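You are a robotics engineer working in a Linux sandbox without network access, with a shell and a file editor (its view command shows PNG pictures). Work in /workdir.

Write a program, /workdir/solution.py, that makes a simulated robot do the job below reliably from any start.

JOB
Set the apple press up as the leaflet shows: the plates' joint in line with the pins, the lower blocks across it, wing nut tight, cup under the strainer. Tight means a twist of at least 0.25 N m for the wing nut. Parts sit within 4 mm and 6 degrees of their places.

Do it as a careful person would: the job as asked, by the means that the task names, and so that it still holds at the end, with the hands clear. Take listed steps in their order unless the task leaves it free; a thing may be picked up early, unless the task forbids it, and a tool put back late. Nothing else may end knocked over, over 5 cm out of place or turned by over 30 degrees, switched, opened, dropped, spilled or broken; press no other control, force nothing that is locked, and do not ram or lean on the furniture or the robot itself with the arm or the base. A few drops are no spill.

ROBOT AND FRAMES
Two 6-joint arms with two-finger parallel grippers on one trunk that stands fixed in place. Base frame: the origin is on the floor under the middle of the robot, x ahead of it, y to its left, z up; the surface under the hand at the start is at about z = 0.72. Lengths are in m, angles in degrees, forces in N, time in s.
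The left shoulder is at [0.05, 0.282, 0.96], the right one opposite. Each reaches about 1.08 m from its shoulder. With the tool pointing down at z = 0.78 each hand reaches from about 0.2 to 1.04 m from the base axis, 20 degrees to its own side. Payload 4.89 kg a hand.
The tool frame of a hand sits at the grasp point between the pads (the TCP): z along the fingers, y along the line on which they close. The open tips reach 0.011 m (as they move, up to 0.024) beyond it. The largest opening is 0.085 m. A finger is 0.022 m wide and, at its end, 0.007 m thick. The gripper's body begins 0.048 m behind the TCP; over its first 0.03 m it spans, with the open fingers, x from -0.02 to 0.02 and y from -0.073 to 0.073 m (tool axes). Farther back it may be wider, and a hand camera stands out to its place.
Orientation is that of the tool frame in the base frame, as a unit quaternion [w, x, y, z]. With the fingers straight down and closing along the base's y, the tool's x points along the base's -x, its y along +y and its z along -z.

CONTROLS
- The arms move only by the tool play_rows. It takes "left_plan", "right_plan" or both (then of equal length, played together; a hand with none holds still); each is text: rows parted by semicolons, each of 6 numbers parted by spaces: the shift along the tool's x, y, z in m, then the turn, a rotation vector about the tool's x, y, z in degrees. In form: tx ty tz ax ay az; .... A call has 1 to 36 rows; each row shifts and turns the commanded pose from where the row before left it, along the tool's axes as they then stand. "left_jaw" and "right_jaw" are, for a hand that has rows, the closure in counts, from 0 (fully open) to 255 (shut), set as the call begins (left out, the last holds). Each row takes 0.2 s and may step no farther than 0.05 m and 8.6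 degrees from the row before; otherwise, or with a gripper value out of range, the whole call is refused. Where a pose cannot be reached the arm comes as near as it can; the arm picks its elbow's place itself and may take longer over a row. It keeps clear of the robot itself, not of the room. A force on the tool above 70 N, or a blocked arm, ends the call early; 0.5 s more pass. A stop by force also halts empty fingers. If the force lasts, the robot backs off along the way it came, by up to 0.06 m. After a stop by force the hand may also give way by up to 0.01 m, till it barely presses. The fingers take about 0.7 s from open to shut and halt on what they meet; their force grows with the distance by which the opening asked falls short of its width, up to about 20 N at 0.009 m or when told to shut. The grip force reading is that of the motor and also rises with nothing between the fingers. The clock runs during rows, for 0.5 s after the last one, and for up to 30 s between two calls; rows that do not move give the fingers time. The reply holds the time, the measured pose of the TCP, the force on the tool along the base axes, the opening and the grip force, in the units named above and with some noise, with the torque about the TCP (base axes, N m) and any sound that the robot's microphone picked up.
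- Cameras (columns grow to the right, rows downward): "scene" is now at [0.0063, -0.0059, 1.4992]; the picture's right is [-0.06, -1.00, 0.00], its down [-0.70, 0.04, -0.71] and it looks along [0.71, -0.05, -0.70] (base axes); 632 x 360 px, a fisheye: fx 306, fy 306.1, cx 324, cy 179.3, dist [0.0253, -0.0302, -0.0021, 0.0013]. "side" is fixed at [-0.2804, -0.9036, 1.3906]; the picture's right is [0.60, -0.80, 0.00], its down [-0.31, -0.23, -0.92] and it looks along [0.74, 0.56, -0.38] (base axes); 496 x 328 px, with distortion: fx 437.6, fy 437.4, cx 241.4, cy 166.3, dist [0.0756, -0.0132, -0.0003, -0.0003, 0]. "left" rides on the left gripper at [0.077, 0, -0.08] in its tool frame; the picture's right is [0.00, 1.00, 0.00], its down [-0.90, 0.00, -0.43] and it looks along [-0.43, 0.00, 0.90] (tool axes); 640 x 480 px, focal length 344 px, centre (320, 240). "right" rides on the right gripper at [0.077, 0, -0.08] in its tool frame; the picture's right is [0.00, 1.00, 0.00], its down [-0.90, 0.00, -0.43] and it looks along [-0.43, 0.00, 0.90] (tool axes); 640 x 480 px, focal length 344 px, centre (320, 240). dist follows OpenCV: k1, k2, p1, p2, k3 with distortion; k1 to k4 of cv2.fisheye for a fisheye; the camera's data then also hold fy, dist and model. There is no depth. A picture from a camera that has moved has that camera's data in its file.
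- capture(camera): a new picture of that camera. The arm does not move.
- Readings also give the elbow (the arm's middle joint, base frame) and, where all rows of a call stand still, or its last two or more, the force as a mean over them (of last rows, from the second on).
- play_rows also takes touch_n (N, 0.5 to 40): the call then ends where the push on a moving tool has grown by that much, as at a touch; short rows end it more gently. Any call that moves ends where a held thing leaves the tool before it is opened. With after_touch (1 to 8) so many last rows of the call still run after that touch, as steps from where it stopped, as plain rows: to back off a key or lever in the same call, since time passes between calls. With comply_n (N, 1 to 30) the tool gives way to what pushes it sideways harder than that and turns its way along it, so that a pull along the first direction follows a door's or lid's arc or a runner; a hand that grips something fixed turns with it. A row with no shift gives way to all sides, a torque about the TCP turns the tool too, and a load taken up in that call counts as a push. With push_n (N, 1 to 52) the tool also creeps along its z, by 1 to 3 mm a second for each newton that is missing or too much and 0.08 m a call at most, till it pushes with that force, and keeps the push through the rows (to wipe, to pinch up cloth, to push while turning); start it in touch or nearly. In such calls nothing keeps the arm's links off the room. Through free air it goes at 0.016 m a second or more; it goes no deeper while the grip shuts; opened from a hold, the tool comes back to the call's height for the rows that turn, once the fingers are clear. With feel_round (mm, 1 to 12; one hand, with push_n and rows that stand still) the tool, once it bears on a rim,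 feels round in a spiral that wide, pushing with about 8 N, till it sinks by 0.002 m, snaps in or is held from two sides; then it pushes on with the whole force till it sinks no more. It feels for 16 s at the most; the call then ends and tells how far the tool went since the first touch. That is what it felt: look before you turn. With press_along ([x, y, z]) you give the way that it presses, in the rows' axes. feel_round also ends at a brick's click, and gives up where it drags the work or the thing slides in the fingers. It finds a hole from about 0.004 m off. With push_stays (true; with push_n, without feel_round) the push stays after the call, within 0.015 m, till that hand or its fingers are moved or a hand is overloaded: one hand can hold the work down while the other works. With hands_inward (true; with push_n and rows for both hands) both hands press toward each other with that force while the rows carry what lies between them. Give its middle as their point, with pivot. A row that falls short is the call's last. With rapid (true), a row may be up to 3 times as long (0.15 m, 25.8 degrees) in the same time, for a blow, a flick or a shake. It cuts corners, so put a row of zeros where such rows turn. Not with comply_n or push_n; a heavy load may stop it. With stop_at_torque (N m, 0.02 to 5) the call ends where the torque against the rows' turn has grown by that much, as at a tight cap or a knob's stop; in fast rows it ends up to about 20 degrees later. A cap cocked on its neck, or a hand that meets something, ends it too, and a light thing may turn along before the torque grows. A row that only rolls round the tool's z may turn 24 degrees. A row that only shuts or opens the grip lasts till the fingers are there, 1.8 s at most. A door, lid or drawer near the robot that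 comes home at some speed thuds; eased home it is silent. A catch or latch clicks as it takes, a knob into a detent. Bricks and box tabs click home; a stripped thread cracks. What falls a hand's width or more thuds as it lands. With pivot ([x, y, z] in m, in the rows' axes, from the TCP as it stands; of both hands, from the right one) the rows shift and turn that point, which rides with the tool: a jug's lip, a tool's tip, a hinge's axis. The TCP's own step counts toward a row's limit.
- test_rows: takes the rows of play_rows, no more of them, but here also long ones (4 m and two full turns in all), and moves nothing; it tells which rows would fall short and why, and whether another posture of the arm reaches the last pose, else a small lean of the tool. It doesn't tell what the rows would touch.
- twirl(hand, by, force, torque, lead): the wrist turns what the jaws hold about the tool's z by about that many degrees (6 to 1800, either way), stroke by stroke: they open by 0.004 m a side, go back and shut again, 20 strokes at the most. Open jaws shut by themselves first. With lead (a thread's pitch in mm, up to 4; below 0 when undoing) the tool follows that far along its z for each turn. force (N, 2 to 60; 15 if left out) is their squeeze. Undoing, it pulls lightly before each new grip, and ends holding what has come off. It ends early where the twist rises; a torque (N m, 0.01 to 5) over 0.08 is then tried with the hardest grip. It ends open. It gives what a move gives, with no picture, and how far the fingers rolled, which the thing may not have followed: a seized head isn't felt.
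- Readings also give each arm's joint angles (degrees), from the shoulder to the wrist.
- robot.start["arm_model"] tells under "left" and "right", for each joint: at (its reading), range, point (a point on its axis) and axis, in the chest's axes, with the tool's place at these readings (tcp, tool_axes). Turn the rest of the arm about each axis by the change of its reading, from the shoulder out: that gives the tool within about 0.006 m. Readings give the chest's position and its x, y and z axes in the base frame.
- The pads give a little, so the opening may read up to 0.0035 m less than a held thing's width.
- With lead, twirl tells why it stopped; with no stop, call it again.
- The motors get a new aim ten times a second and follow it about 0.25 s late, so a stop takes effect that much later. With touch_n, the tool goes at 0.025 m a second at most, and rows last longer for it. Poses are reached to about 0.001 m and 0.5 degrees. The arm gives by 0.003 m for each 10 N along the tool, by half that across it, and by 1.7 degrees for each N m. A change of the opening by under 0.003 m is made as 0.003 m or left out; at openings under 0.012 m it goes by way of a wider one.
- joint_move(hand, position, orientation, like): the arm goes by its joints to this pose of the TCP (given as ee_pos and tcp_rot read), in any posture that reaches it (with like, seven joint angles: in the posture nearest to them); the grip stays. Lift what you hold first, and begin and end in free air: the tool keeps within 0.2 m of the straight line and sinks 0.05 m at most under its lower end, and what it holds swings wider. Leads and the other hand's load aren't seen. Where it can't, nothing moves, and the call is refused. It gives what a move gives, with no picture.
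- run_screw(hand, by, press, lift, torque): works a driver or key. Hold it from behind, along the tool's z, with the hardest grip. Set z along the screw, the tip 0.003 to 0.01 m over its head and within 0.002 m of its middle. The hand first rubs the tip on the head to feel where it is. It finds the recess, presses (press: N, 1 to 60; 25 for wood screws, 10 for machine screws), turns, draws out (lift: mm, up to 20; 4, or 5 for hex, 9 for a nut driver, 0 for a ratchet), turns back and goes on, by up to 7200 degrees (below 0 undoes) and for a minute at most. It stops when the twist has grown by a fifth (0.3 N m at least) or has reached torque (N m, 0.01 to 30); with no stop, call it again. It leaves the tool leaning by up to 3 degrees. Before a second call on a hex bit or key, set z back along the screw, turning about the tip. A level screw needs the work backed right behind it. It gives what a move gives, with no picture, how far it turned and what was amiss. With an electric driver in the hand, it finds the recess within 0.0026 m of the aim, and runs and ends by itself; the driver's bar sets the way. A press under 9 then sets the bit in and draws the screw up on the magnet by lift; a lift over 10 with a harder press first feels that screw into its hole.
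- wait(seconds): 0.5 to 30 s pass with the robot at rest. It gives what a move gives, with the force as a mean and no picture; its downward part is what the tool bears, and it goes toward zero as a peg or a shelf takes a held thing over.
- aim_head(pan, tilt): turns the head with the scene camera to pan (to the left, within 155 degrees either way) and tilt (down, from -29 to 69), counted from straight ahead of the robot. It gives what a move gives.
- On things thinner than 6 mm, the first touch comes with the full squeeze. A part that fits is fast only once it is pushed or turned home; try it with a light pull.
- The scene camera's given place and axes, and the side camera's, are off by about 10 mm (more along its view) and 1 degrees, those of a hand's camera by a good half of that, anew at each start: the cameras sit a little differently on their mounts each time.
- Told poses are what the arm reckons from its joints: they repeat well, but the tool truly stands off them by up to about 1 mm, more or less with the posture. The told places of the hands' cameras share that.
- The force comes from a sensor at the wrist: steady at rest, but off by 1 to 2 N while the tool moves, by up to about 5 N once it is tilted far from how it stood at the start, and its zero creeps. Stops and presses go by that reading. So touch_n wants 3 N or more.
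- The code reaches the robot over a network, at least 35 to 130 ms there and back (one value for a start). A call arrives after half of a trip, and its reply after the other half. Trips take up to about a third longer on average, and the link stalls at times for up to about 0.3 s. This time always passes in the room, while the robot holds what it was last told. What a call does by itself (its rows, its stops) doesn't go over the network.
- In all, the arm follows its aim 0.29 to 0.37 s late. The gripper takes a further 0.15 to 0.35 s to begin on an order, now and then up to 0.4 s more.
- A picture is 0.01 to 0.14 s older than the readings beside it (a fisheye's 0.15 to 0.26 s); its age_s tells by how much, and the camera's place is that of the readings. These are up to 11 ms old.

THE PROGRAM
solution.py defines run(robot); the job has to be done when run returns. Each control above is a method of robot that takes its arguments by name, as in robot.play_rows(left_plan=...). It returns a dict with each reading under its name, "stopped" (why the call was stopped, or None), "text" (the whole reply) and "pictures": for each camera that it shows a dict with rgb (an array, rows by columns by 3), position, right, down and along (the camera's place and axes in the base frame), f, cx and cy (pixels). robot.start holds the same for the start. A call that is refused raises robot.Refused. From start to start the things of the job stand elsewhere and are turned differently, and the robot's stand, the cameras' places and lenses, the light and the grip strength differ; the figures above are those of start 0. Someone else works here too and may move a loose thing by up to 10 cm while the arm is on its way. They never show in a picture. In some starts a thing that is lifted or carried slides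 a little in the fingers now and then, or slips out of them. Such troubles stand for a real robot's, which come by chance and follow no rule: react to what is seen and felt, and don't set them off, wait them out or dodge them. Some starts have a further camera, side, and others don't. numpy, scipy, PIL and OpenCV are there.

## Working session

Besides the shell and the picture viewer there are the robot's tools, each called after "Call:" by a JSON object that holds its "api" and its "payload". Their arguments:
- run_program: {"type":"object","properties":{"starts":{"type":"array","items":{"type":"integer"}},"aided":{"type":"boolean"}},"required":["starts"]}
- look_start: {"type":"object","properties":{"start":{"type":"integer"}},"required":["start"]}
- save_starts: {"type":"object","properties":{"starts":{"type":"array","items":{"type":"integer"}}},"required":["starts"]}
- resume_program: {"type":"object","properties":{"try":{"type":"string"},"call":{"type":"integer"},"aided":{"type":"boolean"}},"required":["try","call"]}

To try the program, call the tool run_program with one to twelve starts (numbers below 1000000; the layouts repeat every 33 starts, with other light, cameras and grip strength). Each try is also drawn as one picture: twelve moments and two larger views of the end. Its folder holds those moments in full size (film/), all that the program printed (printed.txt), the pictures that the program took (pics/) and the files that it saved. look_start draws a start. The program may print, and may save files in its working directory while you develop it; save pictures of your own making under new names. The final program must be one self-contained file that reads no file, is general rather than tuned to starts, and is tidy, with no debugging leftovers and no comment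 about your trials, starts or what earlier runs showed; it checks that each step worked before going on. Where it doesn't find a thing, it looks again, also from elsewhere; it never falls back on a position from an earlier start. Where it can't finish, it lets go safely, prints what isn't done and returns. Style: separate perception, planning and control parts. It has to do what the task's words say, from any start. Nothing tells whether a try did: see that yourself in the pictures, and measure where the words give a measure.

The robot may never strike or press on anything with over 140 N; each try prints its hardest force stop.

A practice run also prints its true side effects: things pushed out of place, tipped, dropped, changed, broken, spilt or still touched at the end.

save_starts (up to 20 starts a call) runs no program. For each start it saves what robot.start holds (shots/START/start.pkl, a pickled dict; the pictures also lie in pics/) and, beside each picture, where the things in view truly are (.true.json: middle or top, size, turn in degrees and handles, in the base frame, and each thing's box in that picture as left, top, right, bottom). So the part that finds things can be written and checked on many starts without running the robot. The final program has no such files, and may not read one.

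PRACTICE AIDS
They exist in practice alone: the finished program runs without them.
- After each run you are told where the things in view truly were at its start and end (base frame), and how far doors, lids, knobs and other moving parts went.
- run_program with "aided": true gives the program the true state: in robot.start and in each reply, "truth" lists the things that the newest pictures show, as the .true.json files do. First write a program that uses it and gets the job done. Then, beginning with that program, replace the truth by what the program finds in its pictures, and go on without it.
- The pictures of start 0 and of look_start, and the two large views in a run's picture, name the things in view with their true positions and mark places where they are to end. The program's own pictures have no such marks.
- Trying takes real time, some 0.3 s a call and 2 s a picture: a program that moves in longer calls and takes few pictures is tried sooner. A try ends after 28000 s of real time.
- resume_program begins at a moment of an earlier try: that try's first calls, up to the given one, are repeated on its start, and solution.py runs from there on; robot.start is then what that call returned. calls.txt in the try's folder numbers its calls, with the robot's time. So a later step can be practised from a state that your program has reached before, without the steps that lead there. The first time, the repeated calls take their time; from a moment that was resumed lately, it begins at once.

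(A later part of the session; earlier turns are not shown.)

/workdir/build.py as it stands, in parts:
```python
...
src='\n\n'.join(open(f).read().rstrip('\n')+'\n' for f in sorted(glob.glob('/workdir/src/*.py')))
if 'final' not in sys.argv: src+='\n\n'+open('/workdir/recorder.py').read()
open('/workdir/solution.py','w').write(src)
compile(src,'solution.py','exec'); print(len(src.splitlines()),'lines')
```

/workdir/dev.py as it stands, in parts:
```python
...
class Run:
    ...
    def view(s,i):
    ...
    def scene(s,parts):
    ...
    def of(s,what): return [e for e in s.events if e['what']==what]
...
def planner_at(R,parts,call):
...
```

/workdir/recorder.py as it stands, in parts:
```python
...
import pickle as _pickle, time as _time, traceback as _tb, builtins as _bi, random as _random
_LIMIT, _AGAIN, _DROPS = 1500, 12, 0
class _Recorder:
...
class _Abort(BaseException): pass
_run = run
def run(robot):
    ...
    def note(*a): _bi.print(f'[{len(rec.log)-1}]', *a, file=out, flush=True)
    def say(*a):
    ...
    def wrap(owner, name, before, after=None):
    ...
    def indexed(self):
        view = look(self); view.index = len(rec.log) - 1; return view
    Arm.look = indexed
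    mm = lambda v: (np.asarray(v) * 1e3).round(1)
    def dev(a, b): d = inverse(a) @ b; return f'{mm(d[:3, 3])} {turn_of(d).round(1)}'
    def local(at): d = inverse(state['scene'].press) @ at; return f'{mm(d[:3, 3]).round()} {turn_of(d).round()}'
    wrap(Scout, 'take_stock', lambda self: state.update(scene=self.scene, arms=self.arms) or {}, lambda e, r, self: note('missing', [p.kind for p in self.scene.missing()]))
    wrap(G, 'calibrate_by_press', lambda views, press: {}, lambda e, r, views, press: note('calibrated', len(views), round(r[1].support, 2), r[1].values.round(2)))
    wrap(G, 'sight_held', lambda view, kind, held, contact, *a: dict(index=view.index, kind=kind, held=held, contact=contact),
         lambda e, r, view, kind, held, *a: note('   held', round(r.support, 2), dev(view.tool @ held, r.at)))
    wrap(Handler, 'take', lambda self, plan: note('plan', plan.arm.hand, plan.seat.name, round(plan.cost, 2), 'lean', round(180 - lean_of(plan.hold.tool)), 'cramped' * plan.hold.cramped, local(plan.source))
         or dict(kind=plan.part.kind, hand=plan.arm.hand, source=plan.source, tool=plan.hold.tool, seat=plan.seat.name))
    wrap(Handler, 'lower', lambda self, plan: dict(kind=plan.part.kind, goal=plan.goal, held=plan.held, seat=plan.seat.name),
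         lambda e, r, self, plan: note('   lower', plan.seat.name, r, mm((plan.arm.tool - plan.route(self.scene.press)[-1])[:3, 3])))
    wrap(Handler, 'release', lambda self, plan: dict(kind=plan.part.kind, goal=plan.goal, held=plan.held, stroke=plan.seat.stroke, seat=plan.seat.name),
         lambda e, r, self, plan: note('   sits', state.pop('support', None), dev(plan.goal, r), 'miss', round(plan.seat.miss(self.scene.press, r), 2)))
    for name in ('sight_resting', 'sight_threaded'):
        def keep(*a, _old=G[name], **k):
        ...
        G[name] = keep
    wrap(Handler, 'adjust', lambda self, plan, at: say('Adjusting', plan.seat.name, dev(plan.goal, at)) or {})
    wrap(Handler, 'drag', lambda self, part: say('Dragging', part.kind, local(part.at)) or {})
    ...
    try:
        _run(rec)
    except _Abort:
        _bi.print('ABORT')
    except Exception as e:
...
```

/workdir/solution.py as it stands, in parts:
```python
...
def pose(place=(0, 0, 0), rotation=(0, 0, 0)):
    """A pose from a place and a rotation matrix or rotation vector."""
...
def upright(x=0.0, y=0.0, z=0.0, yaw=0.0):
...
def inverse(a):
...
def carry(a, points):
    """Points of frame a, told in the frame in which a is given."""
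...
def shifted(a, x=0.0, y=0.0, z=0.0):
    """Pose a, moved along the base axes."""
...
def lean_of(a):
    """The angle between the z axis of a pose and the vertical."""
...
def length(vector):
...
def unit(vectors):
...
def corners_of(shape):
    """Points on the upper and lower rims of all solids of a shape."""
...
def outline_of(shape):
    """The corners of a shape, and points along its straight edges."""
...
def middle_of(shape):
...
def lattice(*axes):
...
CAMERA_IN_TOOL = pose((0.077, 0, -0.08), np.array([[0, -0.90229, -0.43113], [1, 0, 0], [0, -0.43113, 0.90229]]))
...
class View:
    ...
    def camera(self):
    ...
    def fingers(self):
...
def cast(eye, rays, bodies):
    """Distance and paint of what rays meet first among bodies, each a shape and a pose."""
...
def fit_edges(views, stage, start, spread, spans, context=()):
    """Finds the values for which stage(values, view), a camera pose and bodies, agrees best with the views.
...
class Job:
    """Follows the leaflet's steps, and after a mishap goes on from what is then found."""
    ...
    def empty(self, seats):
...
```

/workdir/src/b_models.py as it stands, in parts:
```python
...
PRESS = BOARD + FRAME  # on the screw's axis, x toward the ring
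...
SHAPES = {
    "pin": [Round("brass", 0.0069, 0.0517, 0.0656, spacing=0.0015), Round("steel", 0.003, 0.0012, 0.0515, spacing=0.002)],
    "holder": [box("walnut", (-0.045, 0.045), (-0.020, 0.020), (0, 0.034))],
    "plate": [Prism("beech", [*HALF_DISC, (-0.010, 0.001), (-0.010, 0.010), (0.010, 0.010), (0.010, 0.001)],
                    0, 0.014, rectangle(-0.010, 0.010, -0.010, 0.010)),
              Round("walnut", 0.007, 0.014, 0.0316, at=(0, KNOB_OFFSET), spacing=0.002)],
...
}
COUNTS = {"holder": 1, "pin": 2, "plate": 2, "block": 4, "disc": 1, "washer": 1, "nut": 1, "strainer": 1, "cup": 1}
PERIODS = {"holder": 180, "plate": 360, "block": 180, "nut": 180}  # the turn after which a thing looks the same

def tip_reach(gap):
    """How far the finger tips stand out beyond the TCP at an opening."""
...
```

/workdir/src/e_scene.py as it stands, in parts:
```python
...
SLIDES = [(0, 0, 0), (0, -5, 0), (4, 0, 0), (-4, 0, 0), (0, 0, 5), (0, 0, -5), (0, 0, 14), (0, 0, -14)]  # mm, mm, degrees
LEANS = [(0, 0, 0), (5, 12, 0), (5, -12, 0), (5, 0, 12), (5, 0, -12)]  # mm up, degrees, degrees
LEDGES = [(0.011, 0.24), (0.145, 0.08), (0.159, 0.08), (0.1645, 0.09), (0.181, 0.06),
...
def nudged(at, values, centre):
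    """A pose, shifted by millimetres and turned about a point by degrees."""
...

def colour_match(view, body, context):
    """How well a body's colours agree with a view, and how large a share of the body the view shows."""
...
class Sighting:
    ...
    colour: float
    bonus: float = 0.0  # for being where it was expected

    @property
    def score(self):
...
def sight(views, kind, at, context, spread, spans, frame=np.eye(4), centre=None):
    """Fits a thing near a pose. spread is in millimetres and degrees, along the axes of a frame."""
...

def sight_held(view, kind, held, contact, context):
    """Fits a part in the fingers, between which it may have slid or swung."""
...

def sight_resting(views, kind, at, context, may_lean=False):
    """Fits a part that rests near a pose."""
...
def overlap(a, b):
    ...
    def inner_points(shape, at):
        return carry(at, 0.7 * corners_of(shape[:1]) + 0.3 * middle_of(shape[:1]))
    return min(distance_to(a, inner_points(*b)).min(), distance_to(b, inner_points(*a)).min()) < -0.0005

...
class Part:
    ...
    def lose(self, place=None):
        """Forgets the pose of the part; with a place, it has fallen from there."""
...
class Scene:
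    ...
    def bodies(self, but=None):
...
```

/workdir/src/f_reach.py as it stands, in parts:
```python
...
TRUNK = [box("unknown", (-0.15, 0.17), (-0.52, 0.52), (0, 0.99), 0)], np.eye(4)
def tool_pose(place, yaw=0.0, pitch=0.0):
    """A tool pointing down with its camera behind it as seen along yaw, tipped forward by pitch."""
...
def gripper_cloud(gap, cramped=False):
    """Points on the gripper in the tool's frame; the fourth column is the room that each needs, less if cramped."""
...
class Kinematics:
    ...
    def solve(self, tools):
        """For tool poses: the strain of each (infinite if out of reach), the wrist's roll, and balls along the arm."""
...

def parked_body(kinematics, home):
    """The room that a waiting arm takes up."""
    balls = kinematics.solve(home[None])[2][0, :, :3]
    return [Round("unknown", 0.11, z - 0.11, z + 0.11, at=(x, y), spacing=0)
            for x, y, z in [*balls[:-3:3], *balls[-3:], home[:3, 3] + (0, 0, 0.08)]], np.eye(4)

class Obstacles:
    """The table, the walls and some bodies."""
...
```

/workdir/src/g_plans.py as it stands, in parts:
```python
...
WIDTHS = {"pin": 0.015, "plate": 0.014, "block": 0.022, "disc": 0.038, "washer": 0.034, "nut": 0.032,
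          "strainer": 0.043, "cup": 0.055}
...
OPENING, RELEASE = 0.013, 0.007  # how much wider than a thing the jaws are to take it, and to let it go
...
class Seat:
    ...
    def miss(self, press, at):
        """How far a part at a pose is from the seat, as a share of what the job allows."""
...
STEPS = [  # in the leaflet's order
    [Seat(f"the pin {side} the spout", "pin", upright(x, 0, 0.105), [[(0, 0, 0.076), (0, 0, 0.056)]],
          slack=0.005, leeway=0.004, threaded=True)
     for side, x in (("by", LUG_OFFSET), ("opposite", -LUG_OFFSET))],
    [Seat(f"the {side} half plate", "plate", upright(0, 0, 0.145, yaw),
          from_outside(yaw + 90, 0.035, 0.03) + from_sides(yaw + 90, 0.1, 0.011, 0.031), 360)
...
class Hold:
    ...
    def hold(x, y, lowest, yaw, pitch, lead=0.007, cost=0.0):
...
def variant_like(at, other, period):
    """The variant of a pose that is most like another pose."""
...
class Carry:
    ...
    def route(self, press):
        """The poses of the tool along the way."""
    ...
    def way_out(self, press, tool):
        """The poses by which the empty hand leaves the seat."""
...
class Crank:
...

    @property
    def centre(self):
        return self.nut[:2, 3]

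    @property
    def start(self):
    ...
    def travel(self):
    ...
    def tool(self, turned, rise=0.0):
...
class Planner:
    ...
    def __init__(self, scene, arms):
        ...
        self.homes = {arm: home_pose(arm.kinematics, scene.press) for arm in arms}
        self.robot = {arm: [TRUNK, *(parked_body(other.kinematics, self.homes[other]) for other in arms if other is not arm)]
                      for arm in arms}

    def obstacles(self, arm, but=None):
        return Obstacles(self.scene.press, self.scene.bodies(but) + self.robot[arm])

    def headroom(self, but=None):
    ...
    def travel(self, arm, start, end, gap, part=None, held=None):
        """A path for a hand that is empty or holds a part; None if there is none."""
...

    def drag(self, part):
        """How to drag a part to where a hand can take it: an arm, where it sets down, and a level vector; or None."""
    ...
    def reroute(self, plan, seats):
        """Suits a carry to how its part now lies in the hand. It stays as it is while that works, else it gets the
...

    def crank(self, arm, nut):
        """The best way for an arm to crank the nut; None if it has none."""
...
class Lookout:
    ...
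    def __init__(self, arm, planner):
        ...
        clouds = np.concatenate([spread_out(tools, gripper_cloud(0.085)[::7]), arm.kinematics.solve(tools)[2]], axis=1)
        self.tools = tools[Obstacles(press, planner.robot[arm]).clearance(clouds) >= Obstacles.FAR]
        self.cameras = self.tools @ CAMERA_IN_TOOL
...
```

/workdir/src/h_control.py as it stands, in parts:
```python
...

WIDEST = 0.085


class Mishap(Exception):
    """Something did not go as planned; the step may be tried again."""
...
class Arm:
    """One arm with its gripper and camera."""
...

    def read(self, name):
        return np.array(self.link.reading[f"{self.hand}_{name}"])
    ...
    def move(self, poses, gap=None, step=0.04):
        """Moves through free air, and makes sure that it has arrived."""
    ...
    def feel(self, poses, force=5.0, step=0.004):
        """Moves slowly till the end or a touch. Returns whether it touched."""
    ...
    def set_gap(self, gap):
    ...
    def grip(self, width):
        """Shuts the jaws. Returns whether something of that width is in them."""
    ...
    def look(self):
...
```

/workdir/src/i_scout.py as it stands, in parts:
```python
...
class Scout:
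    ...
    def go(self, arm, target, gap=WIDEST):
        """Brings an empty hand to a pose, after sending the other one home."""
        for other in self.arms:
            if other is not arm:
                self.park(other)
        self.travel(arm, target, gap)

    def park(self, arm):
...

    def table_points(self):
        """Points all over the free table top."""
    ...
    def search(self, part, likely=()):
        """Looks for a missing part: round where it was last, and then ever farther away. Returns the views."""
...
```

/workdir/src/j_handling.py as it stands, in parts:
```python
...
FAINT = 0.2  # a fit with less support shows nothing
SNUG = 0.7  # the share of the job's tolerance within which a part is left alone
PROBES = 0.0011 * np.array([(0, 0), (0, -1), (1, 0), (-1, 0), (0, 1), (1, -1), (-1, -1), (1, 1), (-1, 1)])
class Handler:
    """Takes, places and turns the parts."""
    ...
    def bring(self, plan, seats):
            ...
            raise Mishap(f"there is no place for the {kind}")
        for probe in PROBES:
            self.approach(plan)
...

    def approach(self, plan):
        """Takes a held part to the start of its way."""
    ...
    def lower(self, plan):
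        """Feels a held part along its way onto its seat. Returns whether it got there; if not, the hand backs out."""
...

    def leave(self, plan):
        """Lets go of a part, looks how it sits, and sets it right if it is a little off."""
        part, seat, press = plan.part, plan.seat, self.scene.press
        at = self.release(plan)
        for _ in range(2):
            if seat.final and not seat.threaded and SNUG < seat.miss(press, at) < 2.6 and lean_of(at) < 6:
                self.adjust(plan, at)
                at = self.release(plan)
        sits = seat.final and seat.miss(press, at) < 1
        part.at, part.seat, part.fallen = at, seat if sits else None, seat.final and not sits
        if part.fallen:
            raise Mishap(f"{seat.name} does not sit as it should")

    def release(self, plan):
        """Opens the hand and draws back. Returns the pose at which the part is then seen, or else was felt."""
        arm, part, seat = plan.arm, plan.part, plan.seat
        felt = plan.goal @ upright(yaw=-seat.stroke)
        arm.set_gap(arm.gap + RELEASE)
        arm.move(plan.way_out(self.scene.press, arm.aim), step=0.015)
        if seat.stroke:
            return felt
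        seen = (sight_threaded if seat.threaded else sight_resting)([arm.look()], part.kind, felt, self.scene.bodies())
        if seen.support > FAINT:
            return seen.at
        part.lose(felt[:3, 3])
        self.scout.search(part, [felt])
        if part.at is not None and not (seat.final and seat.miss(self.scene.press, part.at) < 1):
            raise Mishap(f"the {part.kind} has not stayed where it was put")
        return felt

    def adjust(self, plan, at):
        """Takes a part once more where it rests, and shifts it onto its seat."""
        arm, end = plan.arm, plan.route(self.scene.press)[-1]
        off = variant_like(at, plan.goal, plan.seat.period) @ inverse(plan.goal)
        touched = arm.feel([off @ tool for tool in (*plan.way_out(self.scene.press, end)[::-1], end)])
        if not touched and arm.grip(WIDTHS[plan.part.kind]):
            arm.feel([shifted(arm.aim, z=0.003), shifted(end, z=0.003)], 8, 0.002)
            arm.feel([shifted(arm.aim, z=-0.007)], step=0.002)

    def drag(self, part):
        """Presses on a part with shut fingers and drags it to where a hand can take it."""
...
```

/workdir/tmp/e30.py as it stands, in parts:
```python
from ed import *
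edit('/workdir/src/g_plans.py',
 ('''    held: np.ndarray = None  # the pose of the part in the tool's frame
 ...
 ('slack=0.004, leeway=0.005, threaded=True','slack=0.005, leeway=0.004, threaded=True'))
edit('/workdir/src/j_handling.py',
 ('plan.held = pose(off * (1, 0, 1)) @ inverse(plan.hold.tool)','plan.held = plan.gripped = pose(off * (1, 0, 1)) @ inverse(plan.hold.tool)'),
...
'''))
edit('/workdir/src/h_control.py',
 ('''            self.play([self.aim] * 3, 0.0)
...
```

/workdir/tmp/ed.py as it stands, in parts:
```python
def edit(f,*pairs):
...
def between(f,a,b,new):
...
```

```bash
cd /workdir; cat > tmp/e31.py <<'EOF'
from ed import *
edit('/workdir/src/b_models.py',
 ('COUNTS = {"holder": 1, "pin": 2, "plate": 2, "block": 4, "disc": 1, "washer": 1, "nut": 1, "strainer": 1, "cup": 1}',
  'COUNTS = {"holder": 1, "plate": 2, "block": 4, "disc": 1, "nut": 1, "cup": 1, "washer": 1, "pin": 2, "strainer": 1}'))
f='/workdir/src/e_scene.py'
edit(f,
 ('''        return carry(at, 0.7 * corners_of(shape[:1]) + 0.3 * middle_of(shape[:1]))
''','''        return carry(at, np.vstack([0.7 * corners_of([solid]) + 0.3 * middle_of([solid]) for solid in shape]))
'''),
 ('''LEANS = [''','''SWINGS = [(0, 0, sense * angle) for angle in range(24, 80, 11) for sense in (1, -1)]  # only two views tell these apart
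LEANS = ['''),
 ('''def colour_match(view''','''def anchor(view, press, context):
    """Takes out of a view what its arm misreckons in that posture, as far as the press shows it."""
    eye = view.camera[:3, 3]
    fit = fit_edges([view], lambda values, view: (nudged(view.camera, values, eye), [(PRESS, press)]),
                    np.zeros(6), (1, 1, 1, 0.15, 0.15, 0.15), [5, 2.5], context)
    view.lens = replace(view.lens, drift=nudged(view.lens.drift, fit.values, eye))
    return view


def colour_match(view'''))
between(f,'def sight_held(','def sight_resting(','''def sight_held(views, kind, held, contact, context):
    """Fits a part in the fingers, between which it may have slid or swung. The first view is the holding hand's."""
    at, across = views[0].tool @ held, views[0].tool[:3, 1]
    ahead = unit(np.cross(across, at[:3, 2]))
    frame = pose(rotation=np.c_[ahead, across, np.cross(ahead, across)])
    swivel, alone = 3 if kind == "plate" else 0.4, len(views) == 1
    context = context if alone else [*context, *views[0].fingers()]
    starts = [frame @ nudged(inverse(frame) @ at, (x, 0, z, 0, swing, 0), carry(inverse(frame) @ at, contact))
              for x, z, swing in SLIDES + ([] if alone else SWINGS)]
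    slid = max((sight(views, kind, start, context, (4, 0.3, 4, 0.5, 6, swivel), [16, 9, 5, 2.5], frame, contact)
                for start in starts), key=lambda seen: seen.support)
    give = (0.7, 0.25, 1, 0.3, 0.6, swivel) if alone else (1.5, 0.3, 1.5, 0.5, 3, swivel)
    firm = sight(views, kind, at, context, give, [7, 4, 2.5], frame, contact)
    margin = 0.12 if alone and kind not in ("plate", "block") else 0.03
    return replace(slid, moved=True) if slid.support > firm.support + margin else firm


''')
edit(f,('''    bonus: float = 0.0  # for being where it was expected
''','''    bonus: float = 0.0  # for being where it was expected
    moved: bool = False  # it has slid in the fingers
'''))
f='/workdir/src/f_reach.py'
edit(f,('''def parked_body(kinematics, home):
    """The room that a waiting arm takes up."""
    balls = kinematics.solve(home[None])[2][0, :, :3]
''','''def resting_body(kinematics, tool):
    """The room that a waiting arm takes up."""
    balls = kinematics.solve(tool[None])[2][0, :, :3]
'''),('home[:3, 3] + (0, 0, 0.08)]]','carry(tool, (0, 0, -0.08))]]'))
f='/workdir/src/g_plans.py'
edit(f,('''        self.robot = {arm: [TRUNK, *(parked_body(other.kinematics, self.homes[other]) for other in arms if other is not arm)]
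                      for arm in arms}

    def obstacles(self, arm, but=None):
        return Obstacles(self.scene.press, self.scene.bodies(but) + self.robot[arm])
''','''
    def robot(self, arm):
        """The rest of the robot. While one arm moves, the other one is at home, unless it holds something."""
        other = arm.partner
        return [TRUNK, resting_body(other.kinematics, other.aim if other.holding else self.homes[other])]

    def obstacles(self, arm, but=None):
        return Obstacles(self.scene.press, self.scene.bodies(but) + self.robot(arm))
'''),
 ('planner.robot[arm]','planner.robot(arm)'),
 ('''    def crank(self, arm, nut):''','''    def side_view(self, arm, body, across, hiding):
        """A path to where a hand's camera shows a body well, and much along a direction; None if there is none."""
        middle, points = carry(body[1], middle_of(body[0])), carry(body[1], outline_of(body[0]))
        options = lattice(range(0, 360, 15), (0, 15, 30, 45), (0.19, 0.25, 0.32, 0.4))
        cameras = np.array([pose(middle, (tool_pose(middle, yaw, pitch) @ CAMERA_IN_TOOL)[:3, :3]) @ pose((0, 0, -away))
                            for yaw, pitch, away in options])
        tools = cameras @ inverse(CAMERA_IN_TOOL)
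        costs = self.costs(arm, tools[:, None], gripper_cloud(WIDEST) + (0, 0, 0, 0.015), self.obstacles(arm))
        gains = np.abs(cameras[:, :3, 2] @ across) * 0.4 / (0.2 + options[:, 2]) - 0.1 * costs
        for k in np.flatnonzero(gains > 0):
            rays = points - cameras[k, :3, 3]
            gains[k] *= np.mean(cast(cameras[k, :3, 3], unit(rays), hiding)[0] > np.linalg.norm(rays, axis=1) - 0.004) + 0.1
        paths = (self.travel(arm, arm.aim, tools[k], WIDEST) for k in np.argsort(-gains)[:12] if gains[k] > 0.1)
        return next(filter(None, paths), None)

    def crank(self, arm, nut):'''))
f='/workdir/src/h_control.py'
edit(f,('''WIDEST = 0.085

''',''),
('''    def read(self, name):''','''    @property
    def partner(self):
        return next(arm for arm in self.link.arms if arm is not self)

    def read(self, name):'''))
edit('/workdir/src/b_models.py',('''def tip_reach(gap):''','''WIDEST = 0.085  # the largest opening of a hand


def tip_reach(gap):'''))
f='/workdir/src/i_scout.py'
edit(f,('''        for other in self.arms:
            if other is not arm:
                self.park(other)
        self.travel(arm, target, gap)
''','''        self.park(arm.partner)
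        self.travel(arm, target, gap)
'''),
('''    def table_points(self):''','''    def second_view(self, arm, first, body, but=None):
        """A view of a body across the line of sight of a first one, in a list; empty if the arm can get none."""
        hiding = self.scene.bodies(but) + (first.fingers() if arm.partner.holding else [])
        path = self.planner.side_view(arm, body, first.tool[:3, 1], hiding)
        if path is None:
            return []
        arm.move(path, WIDEST)
        return [anchor(arm.look(), self.scene.press, [*hiding, body])]

    def table_points(self):'''))
f='/workdir/src/j_handling.py'
between(f,'''        for probe in PROBES:''','''    def approach(''','''        for tries, probe in enumerate(PROBES):
            self.approach(plan)
            seen = self.inspect(plan, closely=tries > 0 or kind == "pin")
            if seen.support > FAINT:
                plan.held = inverse(arm.tool) @ seen.at @ pose((*probe, 0))
            if (seen.support <= FAINT and plan.seat.final) or not self.planner.reroute(plan, seats):
                raise Mishap(f"the {kind} has shifted too far in the fingers")
            self.approach(plan)
            if self.lower(plan):
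                return self.leave(plan)
        raise Mishap(f"{plan.seat.name} does not go in")

    def inspect(self, plan, closely):
        """Looks how a part lies in the fingers. Where it matters or the part has slid, the other hand looks too."""
        arm, kind, views = plan.arm, plan.part.kind, [plan.arm.look()]
        seen = sight_held(views, kind, plan.gripped, plan.hold.contact, self.scene.bodies())
        if plan.seat.final and (closely or seen.moved):
            try:
                views += self.scout.second_view(arm.partner, views[0], (SHAPES[kind], arm.tool @ plan.gripped))
            finally:
                self.scout.park(arm.partner)
        return sight_held(views, kind, plan.gripped, plan.hold.contact, self.scene.bodies()) if views[1:] else seen

''')
between(f,'''    def leave(''','''    def drag(''','''    def leave(self, plan):
        """Lets go of a part, looks how it sits, and sets it right if it is a little off."""
        part, seat, press = plan.part, plan.seat, self.scene.press
        self.release(plan)
        for _ in range(2):
            if seat.final and not seat.threaded and SNUG < seat.miss(press, part.at) < 2.6 and lean_of(part.at) < 6:
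                self.adjust(plan)
                self.release(plan)
        if seat.final and seat.miss(press, part.at) > 1:
            part.fallen = True
            raise Mishap(f"{seat.name} does not sit as it should")
        part.seat, part.fallen = seat if seat.final else None, False

    def release(self, plan):
        """Opens the hand and draws back. Notes the pose at which the part is then seen, or else was felt."""
        arm, part, seat, press = plan.arm, plan.part, plan.seat, self.scene.press
        arm.set_gap(arm.gap + RELEASE)
        arm.move(plan.way_out(press, arm.aim), step=0.015)
        part.at = felt = plan.goal @ upright(yaw=-seat.stroke)
        if seat.stroke:
            return
        views, context = [arm.look()], self.scene.bodies(part)
        sighted = sight_threaded if seat.threaded else sight_resting
        seen = sighted(views, part.kind, felt, context)
        if seat.final and (seen.support <= FAINT or seat.miss(press, seen.at) > (1 if seat.threaded else 0.9 * SNUG)):
            views += self.scout.second_view(arm, views[0], part.body, part)
            seen = sighted(views, part.kind, felt, context)
        if seen.support > FAINT:
            part.at = seen.at
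            return
        part.lose(felt[:3, 3])
        self.scout.search(part, [felt])
        if part.at is None:
            part.at = felt
        elif not (seat.final and seat.miss(press, part.at) < 1):
            raise Mishap(f"the {part.kind} has not stayed where it was put")

    def adjust(self, plan):
        """Takes a part once more where it rests, and shifts it onto its seat."""
        arm, part, end = plan.arm, plan.part, plan.route(self.scene.press)[-1]
        off = variant_like(part.at, plan.goal, plan.seat.period) @ inverse(plan.goal)
        way_in = [off @ tool for tool in (*plan.way_out(self.scene.press, end)[::-1], end)]
        self.scout.go(arm, way_in[0], WIDTHS[part.kind] + RELEASE)
        part.lose()
        if not arm.feel(way_in[1:]) and arm.grip(WIDTHS[part.kind]):
            arm.feel([shifted(arm.aim, z=0.003), shifted(end, z=0.003)], 8, 0.002)
            arm.feel([shifted(arm.aim, z=-0.007)], step=0.002)

''')
f='/workdir/recorder.py'
edit(f,('''lambda view, kind, held, contact, *a: dict(index=view.index, kind=kind, held=held, contact=contact),
         lambda e, r, view, kind, held, *a: note('   held', round(r.support, 2), dev(view.tool @ held, r.at)))''',
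'''lambda views, kind, held, contact, *a: dict(index=views[0].index, views=[v.index for v in views], kind=kind, held=held, contact=contact),
         lambda e, r, views, kind, held, *a: note('   held', len(views), r.moved, round(r.support, 2), dev(views[0].tool @ held, r.at)))
    wrap(G, 'anchor', lambda view, *a: dict(index=view.index, before=view.camera), lambda e, r, *a: e.update(drift=r.lens.drift) or note('   anchor', dev(e['before'], r.camera)))'''),
('''lambda e, r, self, plan: note('   sits', state.pop('support', None), dev(plan.goal, r), 'miss', round(plan.seat.miss(self.scene.press, r), 2)))''',
 '''lambda e, r, self, plan: e.update(result=plan.part.at) or note('   sits', state.pop('support', None), dev(plan.goal, plan.part.at), 'miss', round(plan.seat.miss(self.scene.press, plan.part.at), 2)))'''),
("lambda self, plan, at: say('Adjusting', plan.seat.name, dev(plan.goal, at))","lambda self, plan: say('Adjusting', plan.seat.name, dev(plan.goal, plan.part.at))"),
("_LIMIT, _AGAIN, _DROPS = 1500, 12, 0","_LIMIT, _AGAIN, _DROPS, _SKEW, _UNTIL = 1500, 12, 0, 0, None"),
('''    try:
        _run(rec)''','''    rng = _random.Random(int(sum(robot.start['left_ee_pos']) * 1e6))
    take, advance, play = Handler.take, Job.advance, Arm.play
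    def skewed(self, plan):
        take(self, plan); state['drop'] = None
        if rng.random() < _SKEW:
            values = (rng.uniform(-2, 2), 0, rng.uniform(-1, 3), 0, rng.uniform(-15, 15), 0)
            plan.held = plan.gripped = nudged(plan.held, values, carry(plan.held, plan.hold.contact)); note('SKEW', np.round(values, 1))
        if state.get('drops', 0) < _DROPS and rng.random() < 0.3: state['drop'] = rng.randint(1, 24)
    def dropping(self, poses, gap=None, **options):
        if not self.holding or not state.get('drop') or options: return play(self, poses, gap, **options)
        if len(poses) < state['drop']:
            state['drop'] -= len(poses); return play(self, poses, gap)
        k, width, self.holding = state['drop'], self.holding, 0.0; state['drop'] = None; state['drops'] = state.get('drops', 0) + 1
        play(self, poses[:k]); say('DROP', local(self.tool)); play(self, [self.aim] * 3, min(width + 0.025, 0.085)); self.holding = width
        return play(self, [self.aim] * 6, 0.0)
    def advancing(self):
        if _UNTIL and not any(self.empty(step) for step in STEPS[:_UNTIL]): raise _Abort
        advance(self)
    Handler.take, Job.advance, Arm.play = skewed, advancing, dropping
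    try:
        _run(rec)'''))
edit('/workdir/build.py',("src+='\\n\\n'+open('/workdir/recorder.py').read()","src+='\\n\\n'+open('/workdir/recorder.py').read()+''.join(f'\\n_{a}' for a in sys.argv[1:])+'\\n'"))
EOF
cd tmp && python e31.py && cd .. && python build.py SKEW=0.6 UNTIL=1 && tail -3 solution.py; grep -n "0.085" src/*.py
cat > tmp/w1.py <<'EOF'
import sys; sys.path.insert(0,'/workdir')
from dev import *
for d in sorted(glob.glob('/workdir/runs/025_*')):
    R=Run(d.split('/')[-1]); out=[]
    for e in R.of('sight_held'):
        S,P,arms=planner_at(R,e['parts'],e['call']); v=R.view(e['index']); arm=[a for a in arms if a.hand==v.hand][0]; arm.holding=.01; arm.partner.aim=P.homes[arm.partner]
        body=SHAPES[e['kind']],v.tool@e['held']; t=time.time()
        p=P.side_view(arm.partner,body,v.tool[:3,1],S.bodies()+v.fingers())
        if p is None: out.append(e['kind']+' none'); continue
        c=p[-1]@CAMERA_IN_TOOL
        out.append(f"{e['kind']} {abs(c[:3,2]@v.tool[:3,1]):.2f} {length(c[:3,3]-body[1][:3,3]):.2f}")
    print(R.name,' | '.join(out[:14]),round(time.time()-t,1))
EOF
python tmp/w1.py
```

```text
2475 lines

_SKEW=0.6
_UNTIL=1
src/b_models.py:69:WIDEST = 0.085  # the largest opening of a hand
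src/f_reach.py:47:        lattice((-0.057, -0.04), (-0.017, 0, 0.017), (-0.125, -0.105, -0.085), [0.006]),
src/g_plans.py:77:          [[(*(0.085 * heading(a)), 0.028), (*(0.07 * heading(a)), 0.0035), (0, 0, 0.0035)] for a in (-75, -50, -25, 0, 25, 50)],
src/g_plans.py:469:        clouds = np.concatenate([spread_out(tools, gripper_cloud(0.085)[::7]), arm.kinematics.solve(tools)[2]], axis=1)
src/i_scout.py:7:    (0, 0, 0.25), (LUG_OFFSET + 0.008, 0, 0.16), (-LUG_OFFSET - 0.008, 0, 0.16), (RING_OFFSET, 0, 0.085),
025_start10 pin 0.91 0.33 | pin 0.91 0.33 | pin 0.91 0.33 | pin 0.91 0.33 | pin 0.91 0.33 | pin 0.91 0.33 | pin 0.94 0.33 | plate 0.94 0.32 | plate 0.94 0.33 | block 0.94 0.32 | block 0.94 0.32 | block 0.91 0.32 | block 0.94 0.32 | disc 0.94 0.32 0.4
025_start12 pin 0.91 0.33 | pin 0.91 0.33 | plate 0.94 0.32 | plate 0.91 0.23 | block 0.94 0.32 | block 0.94 0.32 | block 0.94 0.32 | block 0.94 0.32 | disc 0.94 0.32 | washer 0.94 0.32 | nut 0.94 0.33 | strainer 0.94 0.32 | cup 0.94 0.33 0.3
025_start13 pin 0.91 0.33 | pin 0.91 0.33 | plate 0.94 0.32 | plate 0.82 0.23 | block 0.94 0.32 | block 0.94 0.32 | block 0.94 0.32 | block 0.94 0.32 | disc 0.94 0.32 | washer 0.94 0.32 | nut 0.91 0.33 | strainer 0.94 0.32 | cup 0.94 0.33 0.5
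025_start14 pin 0.91 0.33 | pin 0.91 0.33 | pin 0.91 0.33 | pin 0.92 0.33 | pin 0.92 0.33 | pin 0.92 0.33 | plate 0.94 0.33 | plate 0.94 0.33 | plate 0.94 0.33 | plate 0.67 0.35 | plate 0.94 0.32 | block 0.94 0.32 | block 0.94 0.32 | block 0.94 0.32 0.3
025_start15 pin 0.94 0.33 | pin 0.67 0.33 | plate 0.94 0.33 | plate 0.94 0.33 | block 0.94 0.32 | block 0.94 0.32 | block 0.91 0.32 | block 0.94 0.32 | disc 0.94 0.32 | washer 0.94 0.32 | nut 0.94 0.33 0.3
025_start16 pin 0.91 0.33 | pin 0.82 0.26 | plate 0.94 0.33 | plate 0.94 0.33 | block 0.94 0.32 | block 0.94 0.32 | block 0.94 0.32 | block 0.91 0.32 | disc 0.94 0.32 | washer 0.94 0.32 | nut 0.94 0.33 | strainer 0.94 0.32 | cup 0.94 0.33 0.4
025_start17 pin 0.91 0.33 | pin 0.81 0.33 | pin 0.82 0.33 | pin 0.81 0.33 | pin 0.81 0.33 | pin 0.91 0.33 | pin 0.91 0.33 | pin 0.91 0.33 | pin 0.91 0.33 | pin 0.91 0.33 | pin 0.91 0.33 | pin 0.91 0.33 | pin 0.91 0.33 | pin 0.91 0.33 0.3
025_start19 pin 0.91 0.33 | pin 0.91 0.33 | plate 0.94 0.32 | plate 0.82 0.23 | block 0.94 0.32 | block 0.94 0.32 | block 0.91 0.32 | block 0.94 0.32 | disc 0.94 0.32 | washer 0.94 0.32 | nut 0.94 0.33 | strainer 0.94 0.32 | cup 0.91 0.33 0.5
025_start21 pin 0.91 0.33 | pin 0.91 0.33 | pin 0.90 0.33 | pin 0.90 0.33 | pin 0.91 0.33 | pin 0.91 0.33 | plate 0.94 0.33 | plate 0.94 0.32 | block 0.94 0.32 | block 0.94 0.32 | block 0.94 0.32 | block 0.94 0.32 | disc 0.94 0.32 | washer 0.94 0.32 0.6
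025_start23 pin 0.91 0.33 | pin 0.91 0.33 | plate 0.94 0.32 | plate 0.82 0.25 | plate 0.94 0.33 | block 0.94 0.32 | block 0.94 0.32 | block 0.94 0.32 | block 0.94 0.32 | disc 0.94 0.32 | washer 0.94 0.32 | nut 0.94 0.33 | strainer 0.94 0.32 | cup 0.91 0.33 0.3
025_start25 pin 0.91 0.33 | pin 0.66 0.33 | plate 0.94 0.33 | plate 0.94 0.33 | block 0.94 0.32 | block 0.94 0.32 | block 0.91 0.32 | block 0.94 0.32 | disc 0.94 0.32 | washer 0.94 0.32 | nut 0.94 0.33 | strainer 0.94 0.32 | cup 0.94 0.33 0.4
025_start27 pin 0.94 0.33 | pin 0.91 0.33 | pin 0.94 0.33 | pin 0.94 0.33 | plate 0.94 0.32 | plate 0.91 0.33 | plate 0.81 0.23 | block 0.94 0.32 | block 0.94 0.32 | block 0.91 0.32 | block 0.94 0.32 | disc 0.94 0.32 | washer 0.94 0.32 | nut 0.94 0.33 0.2
```

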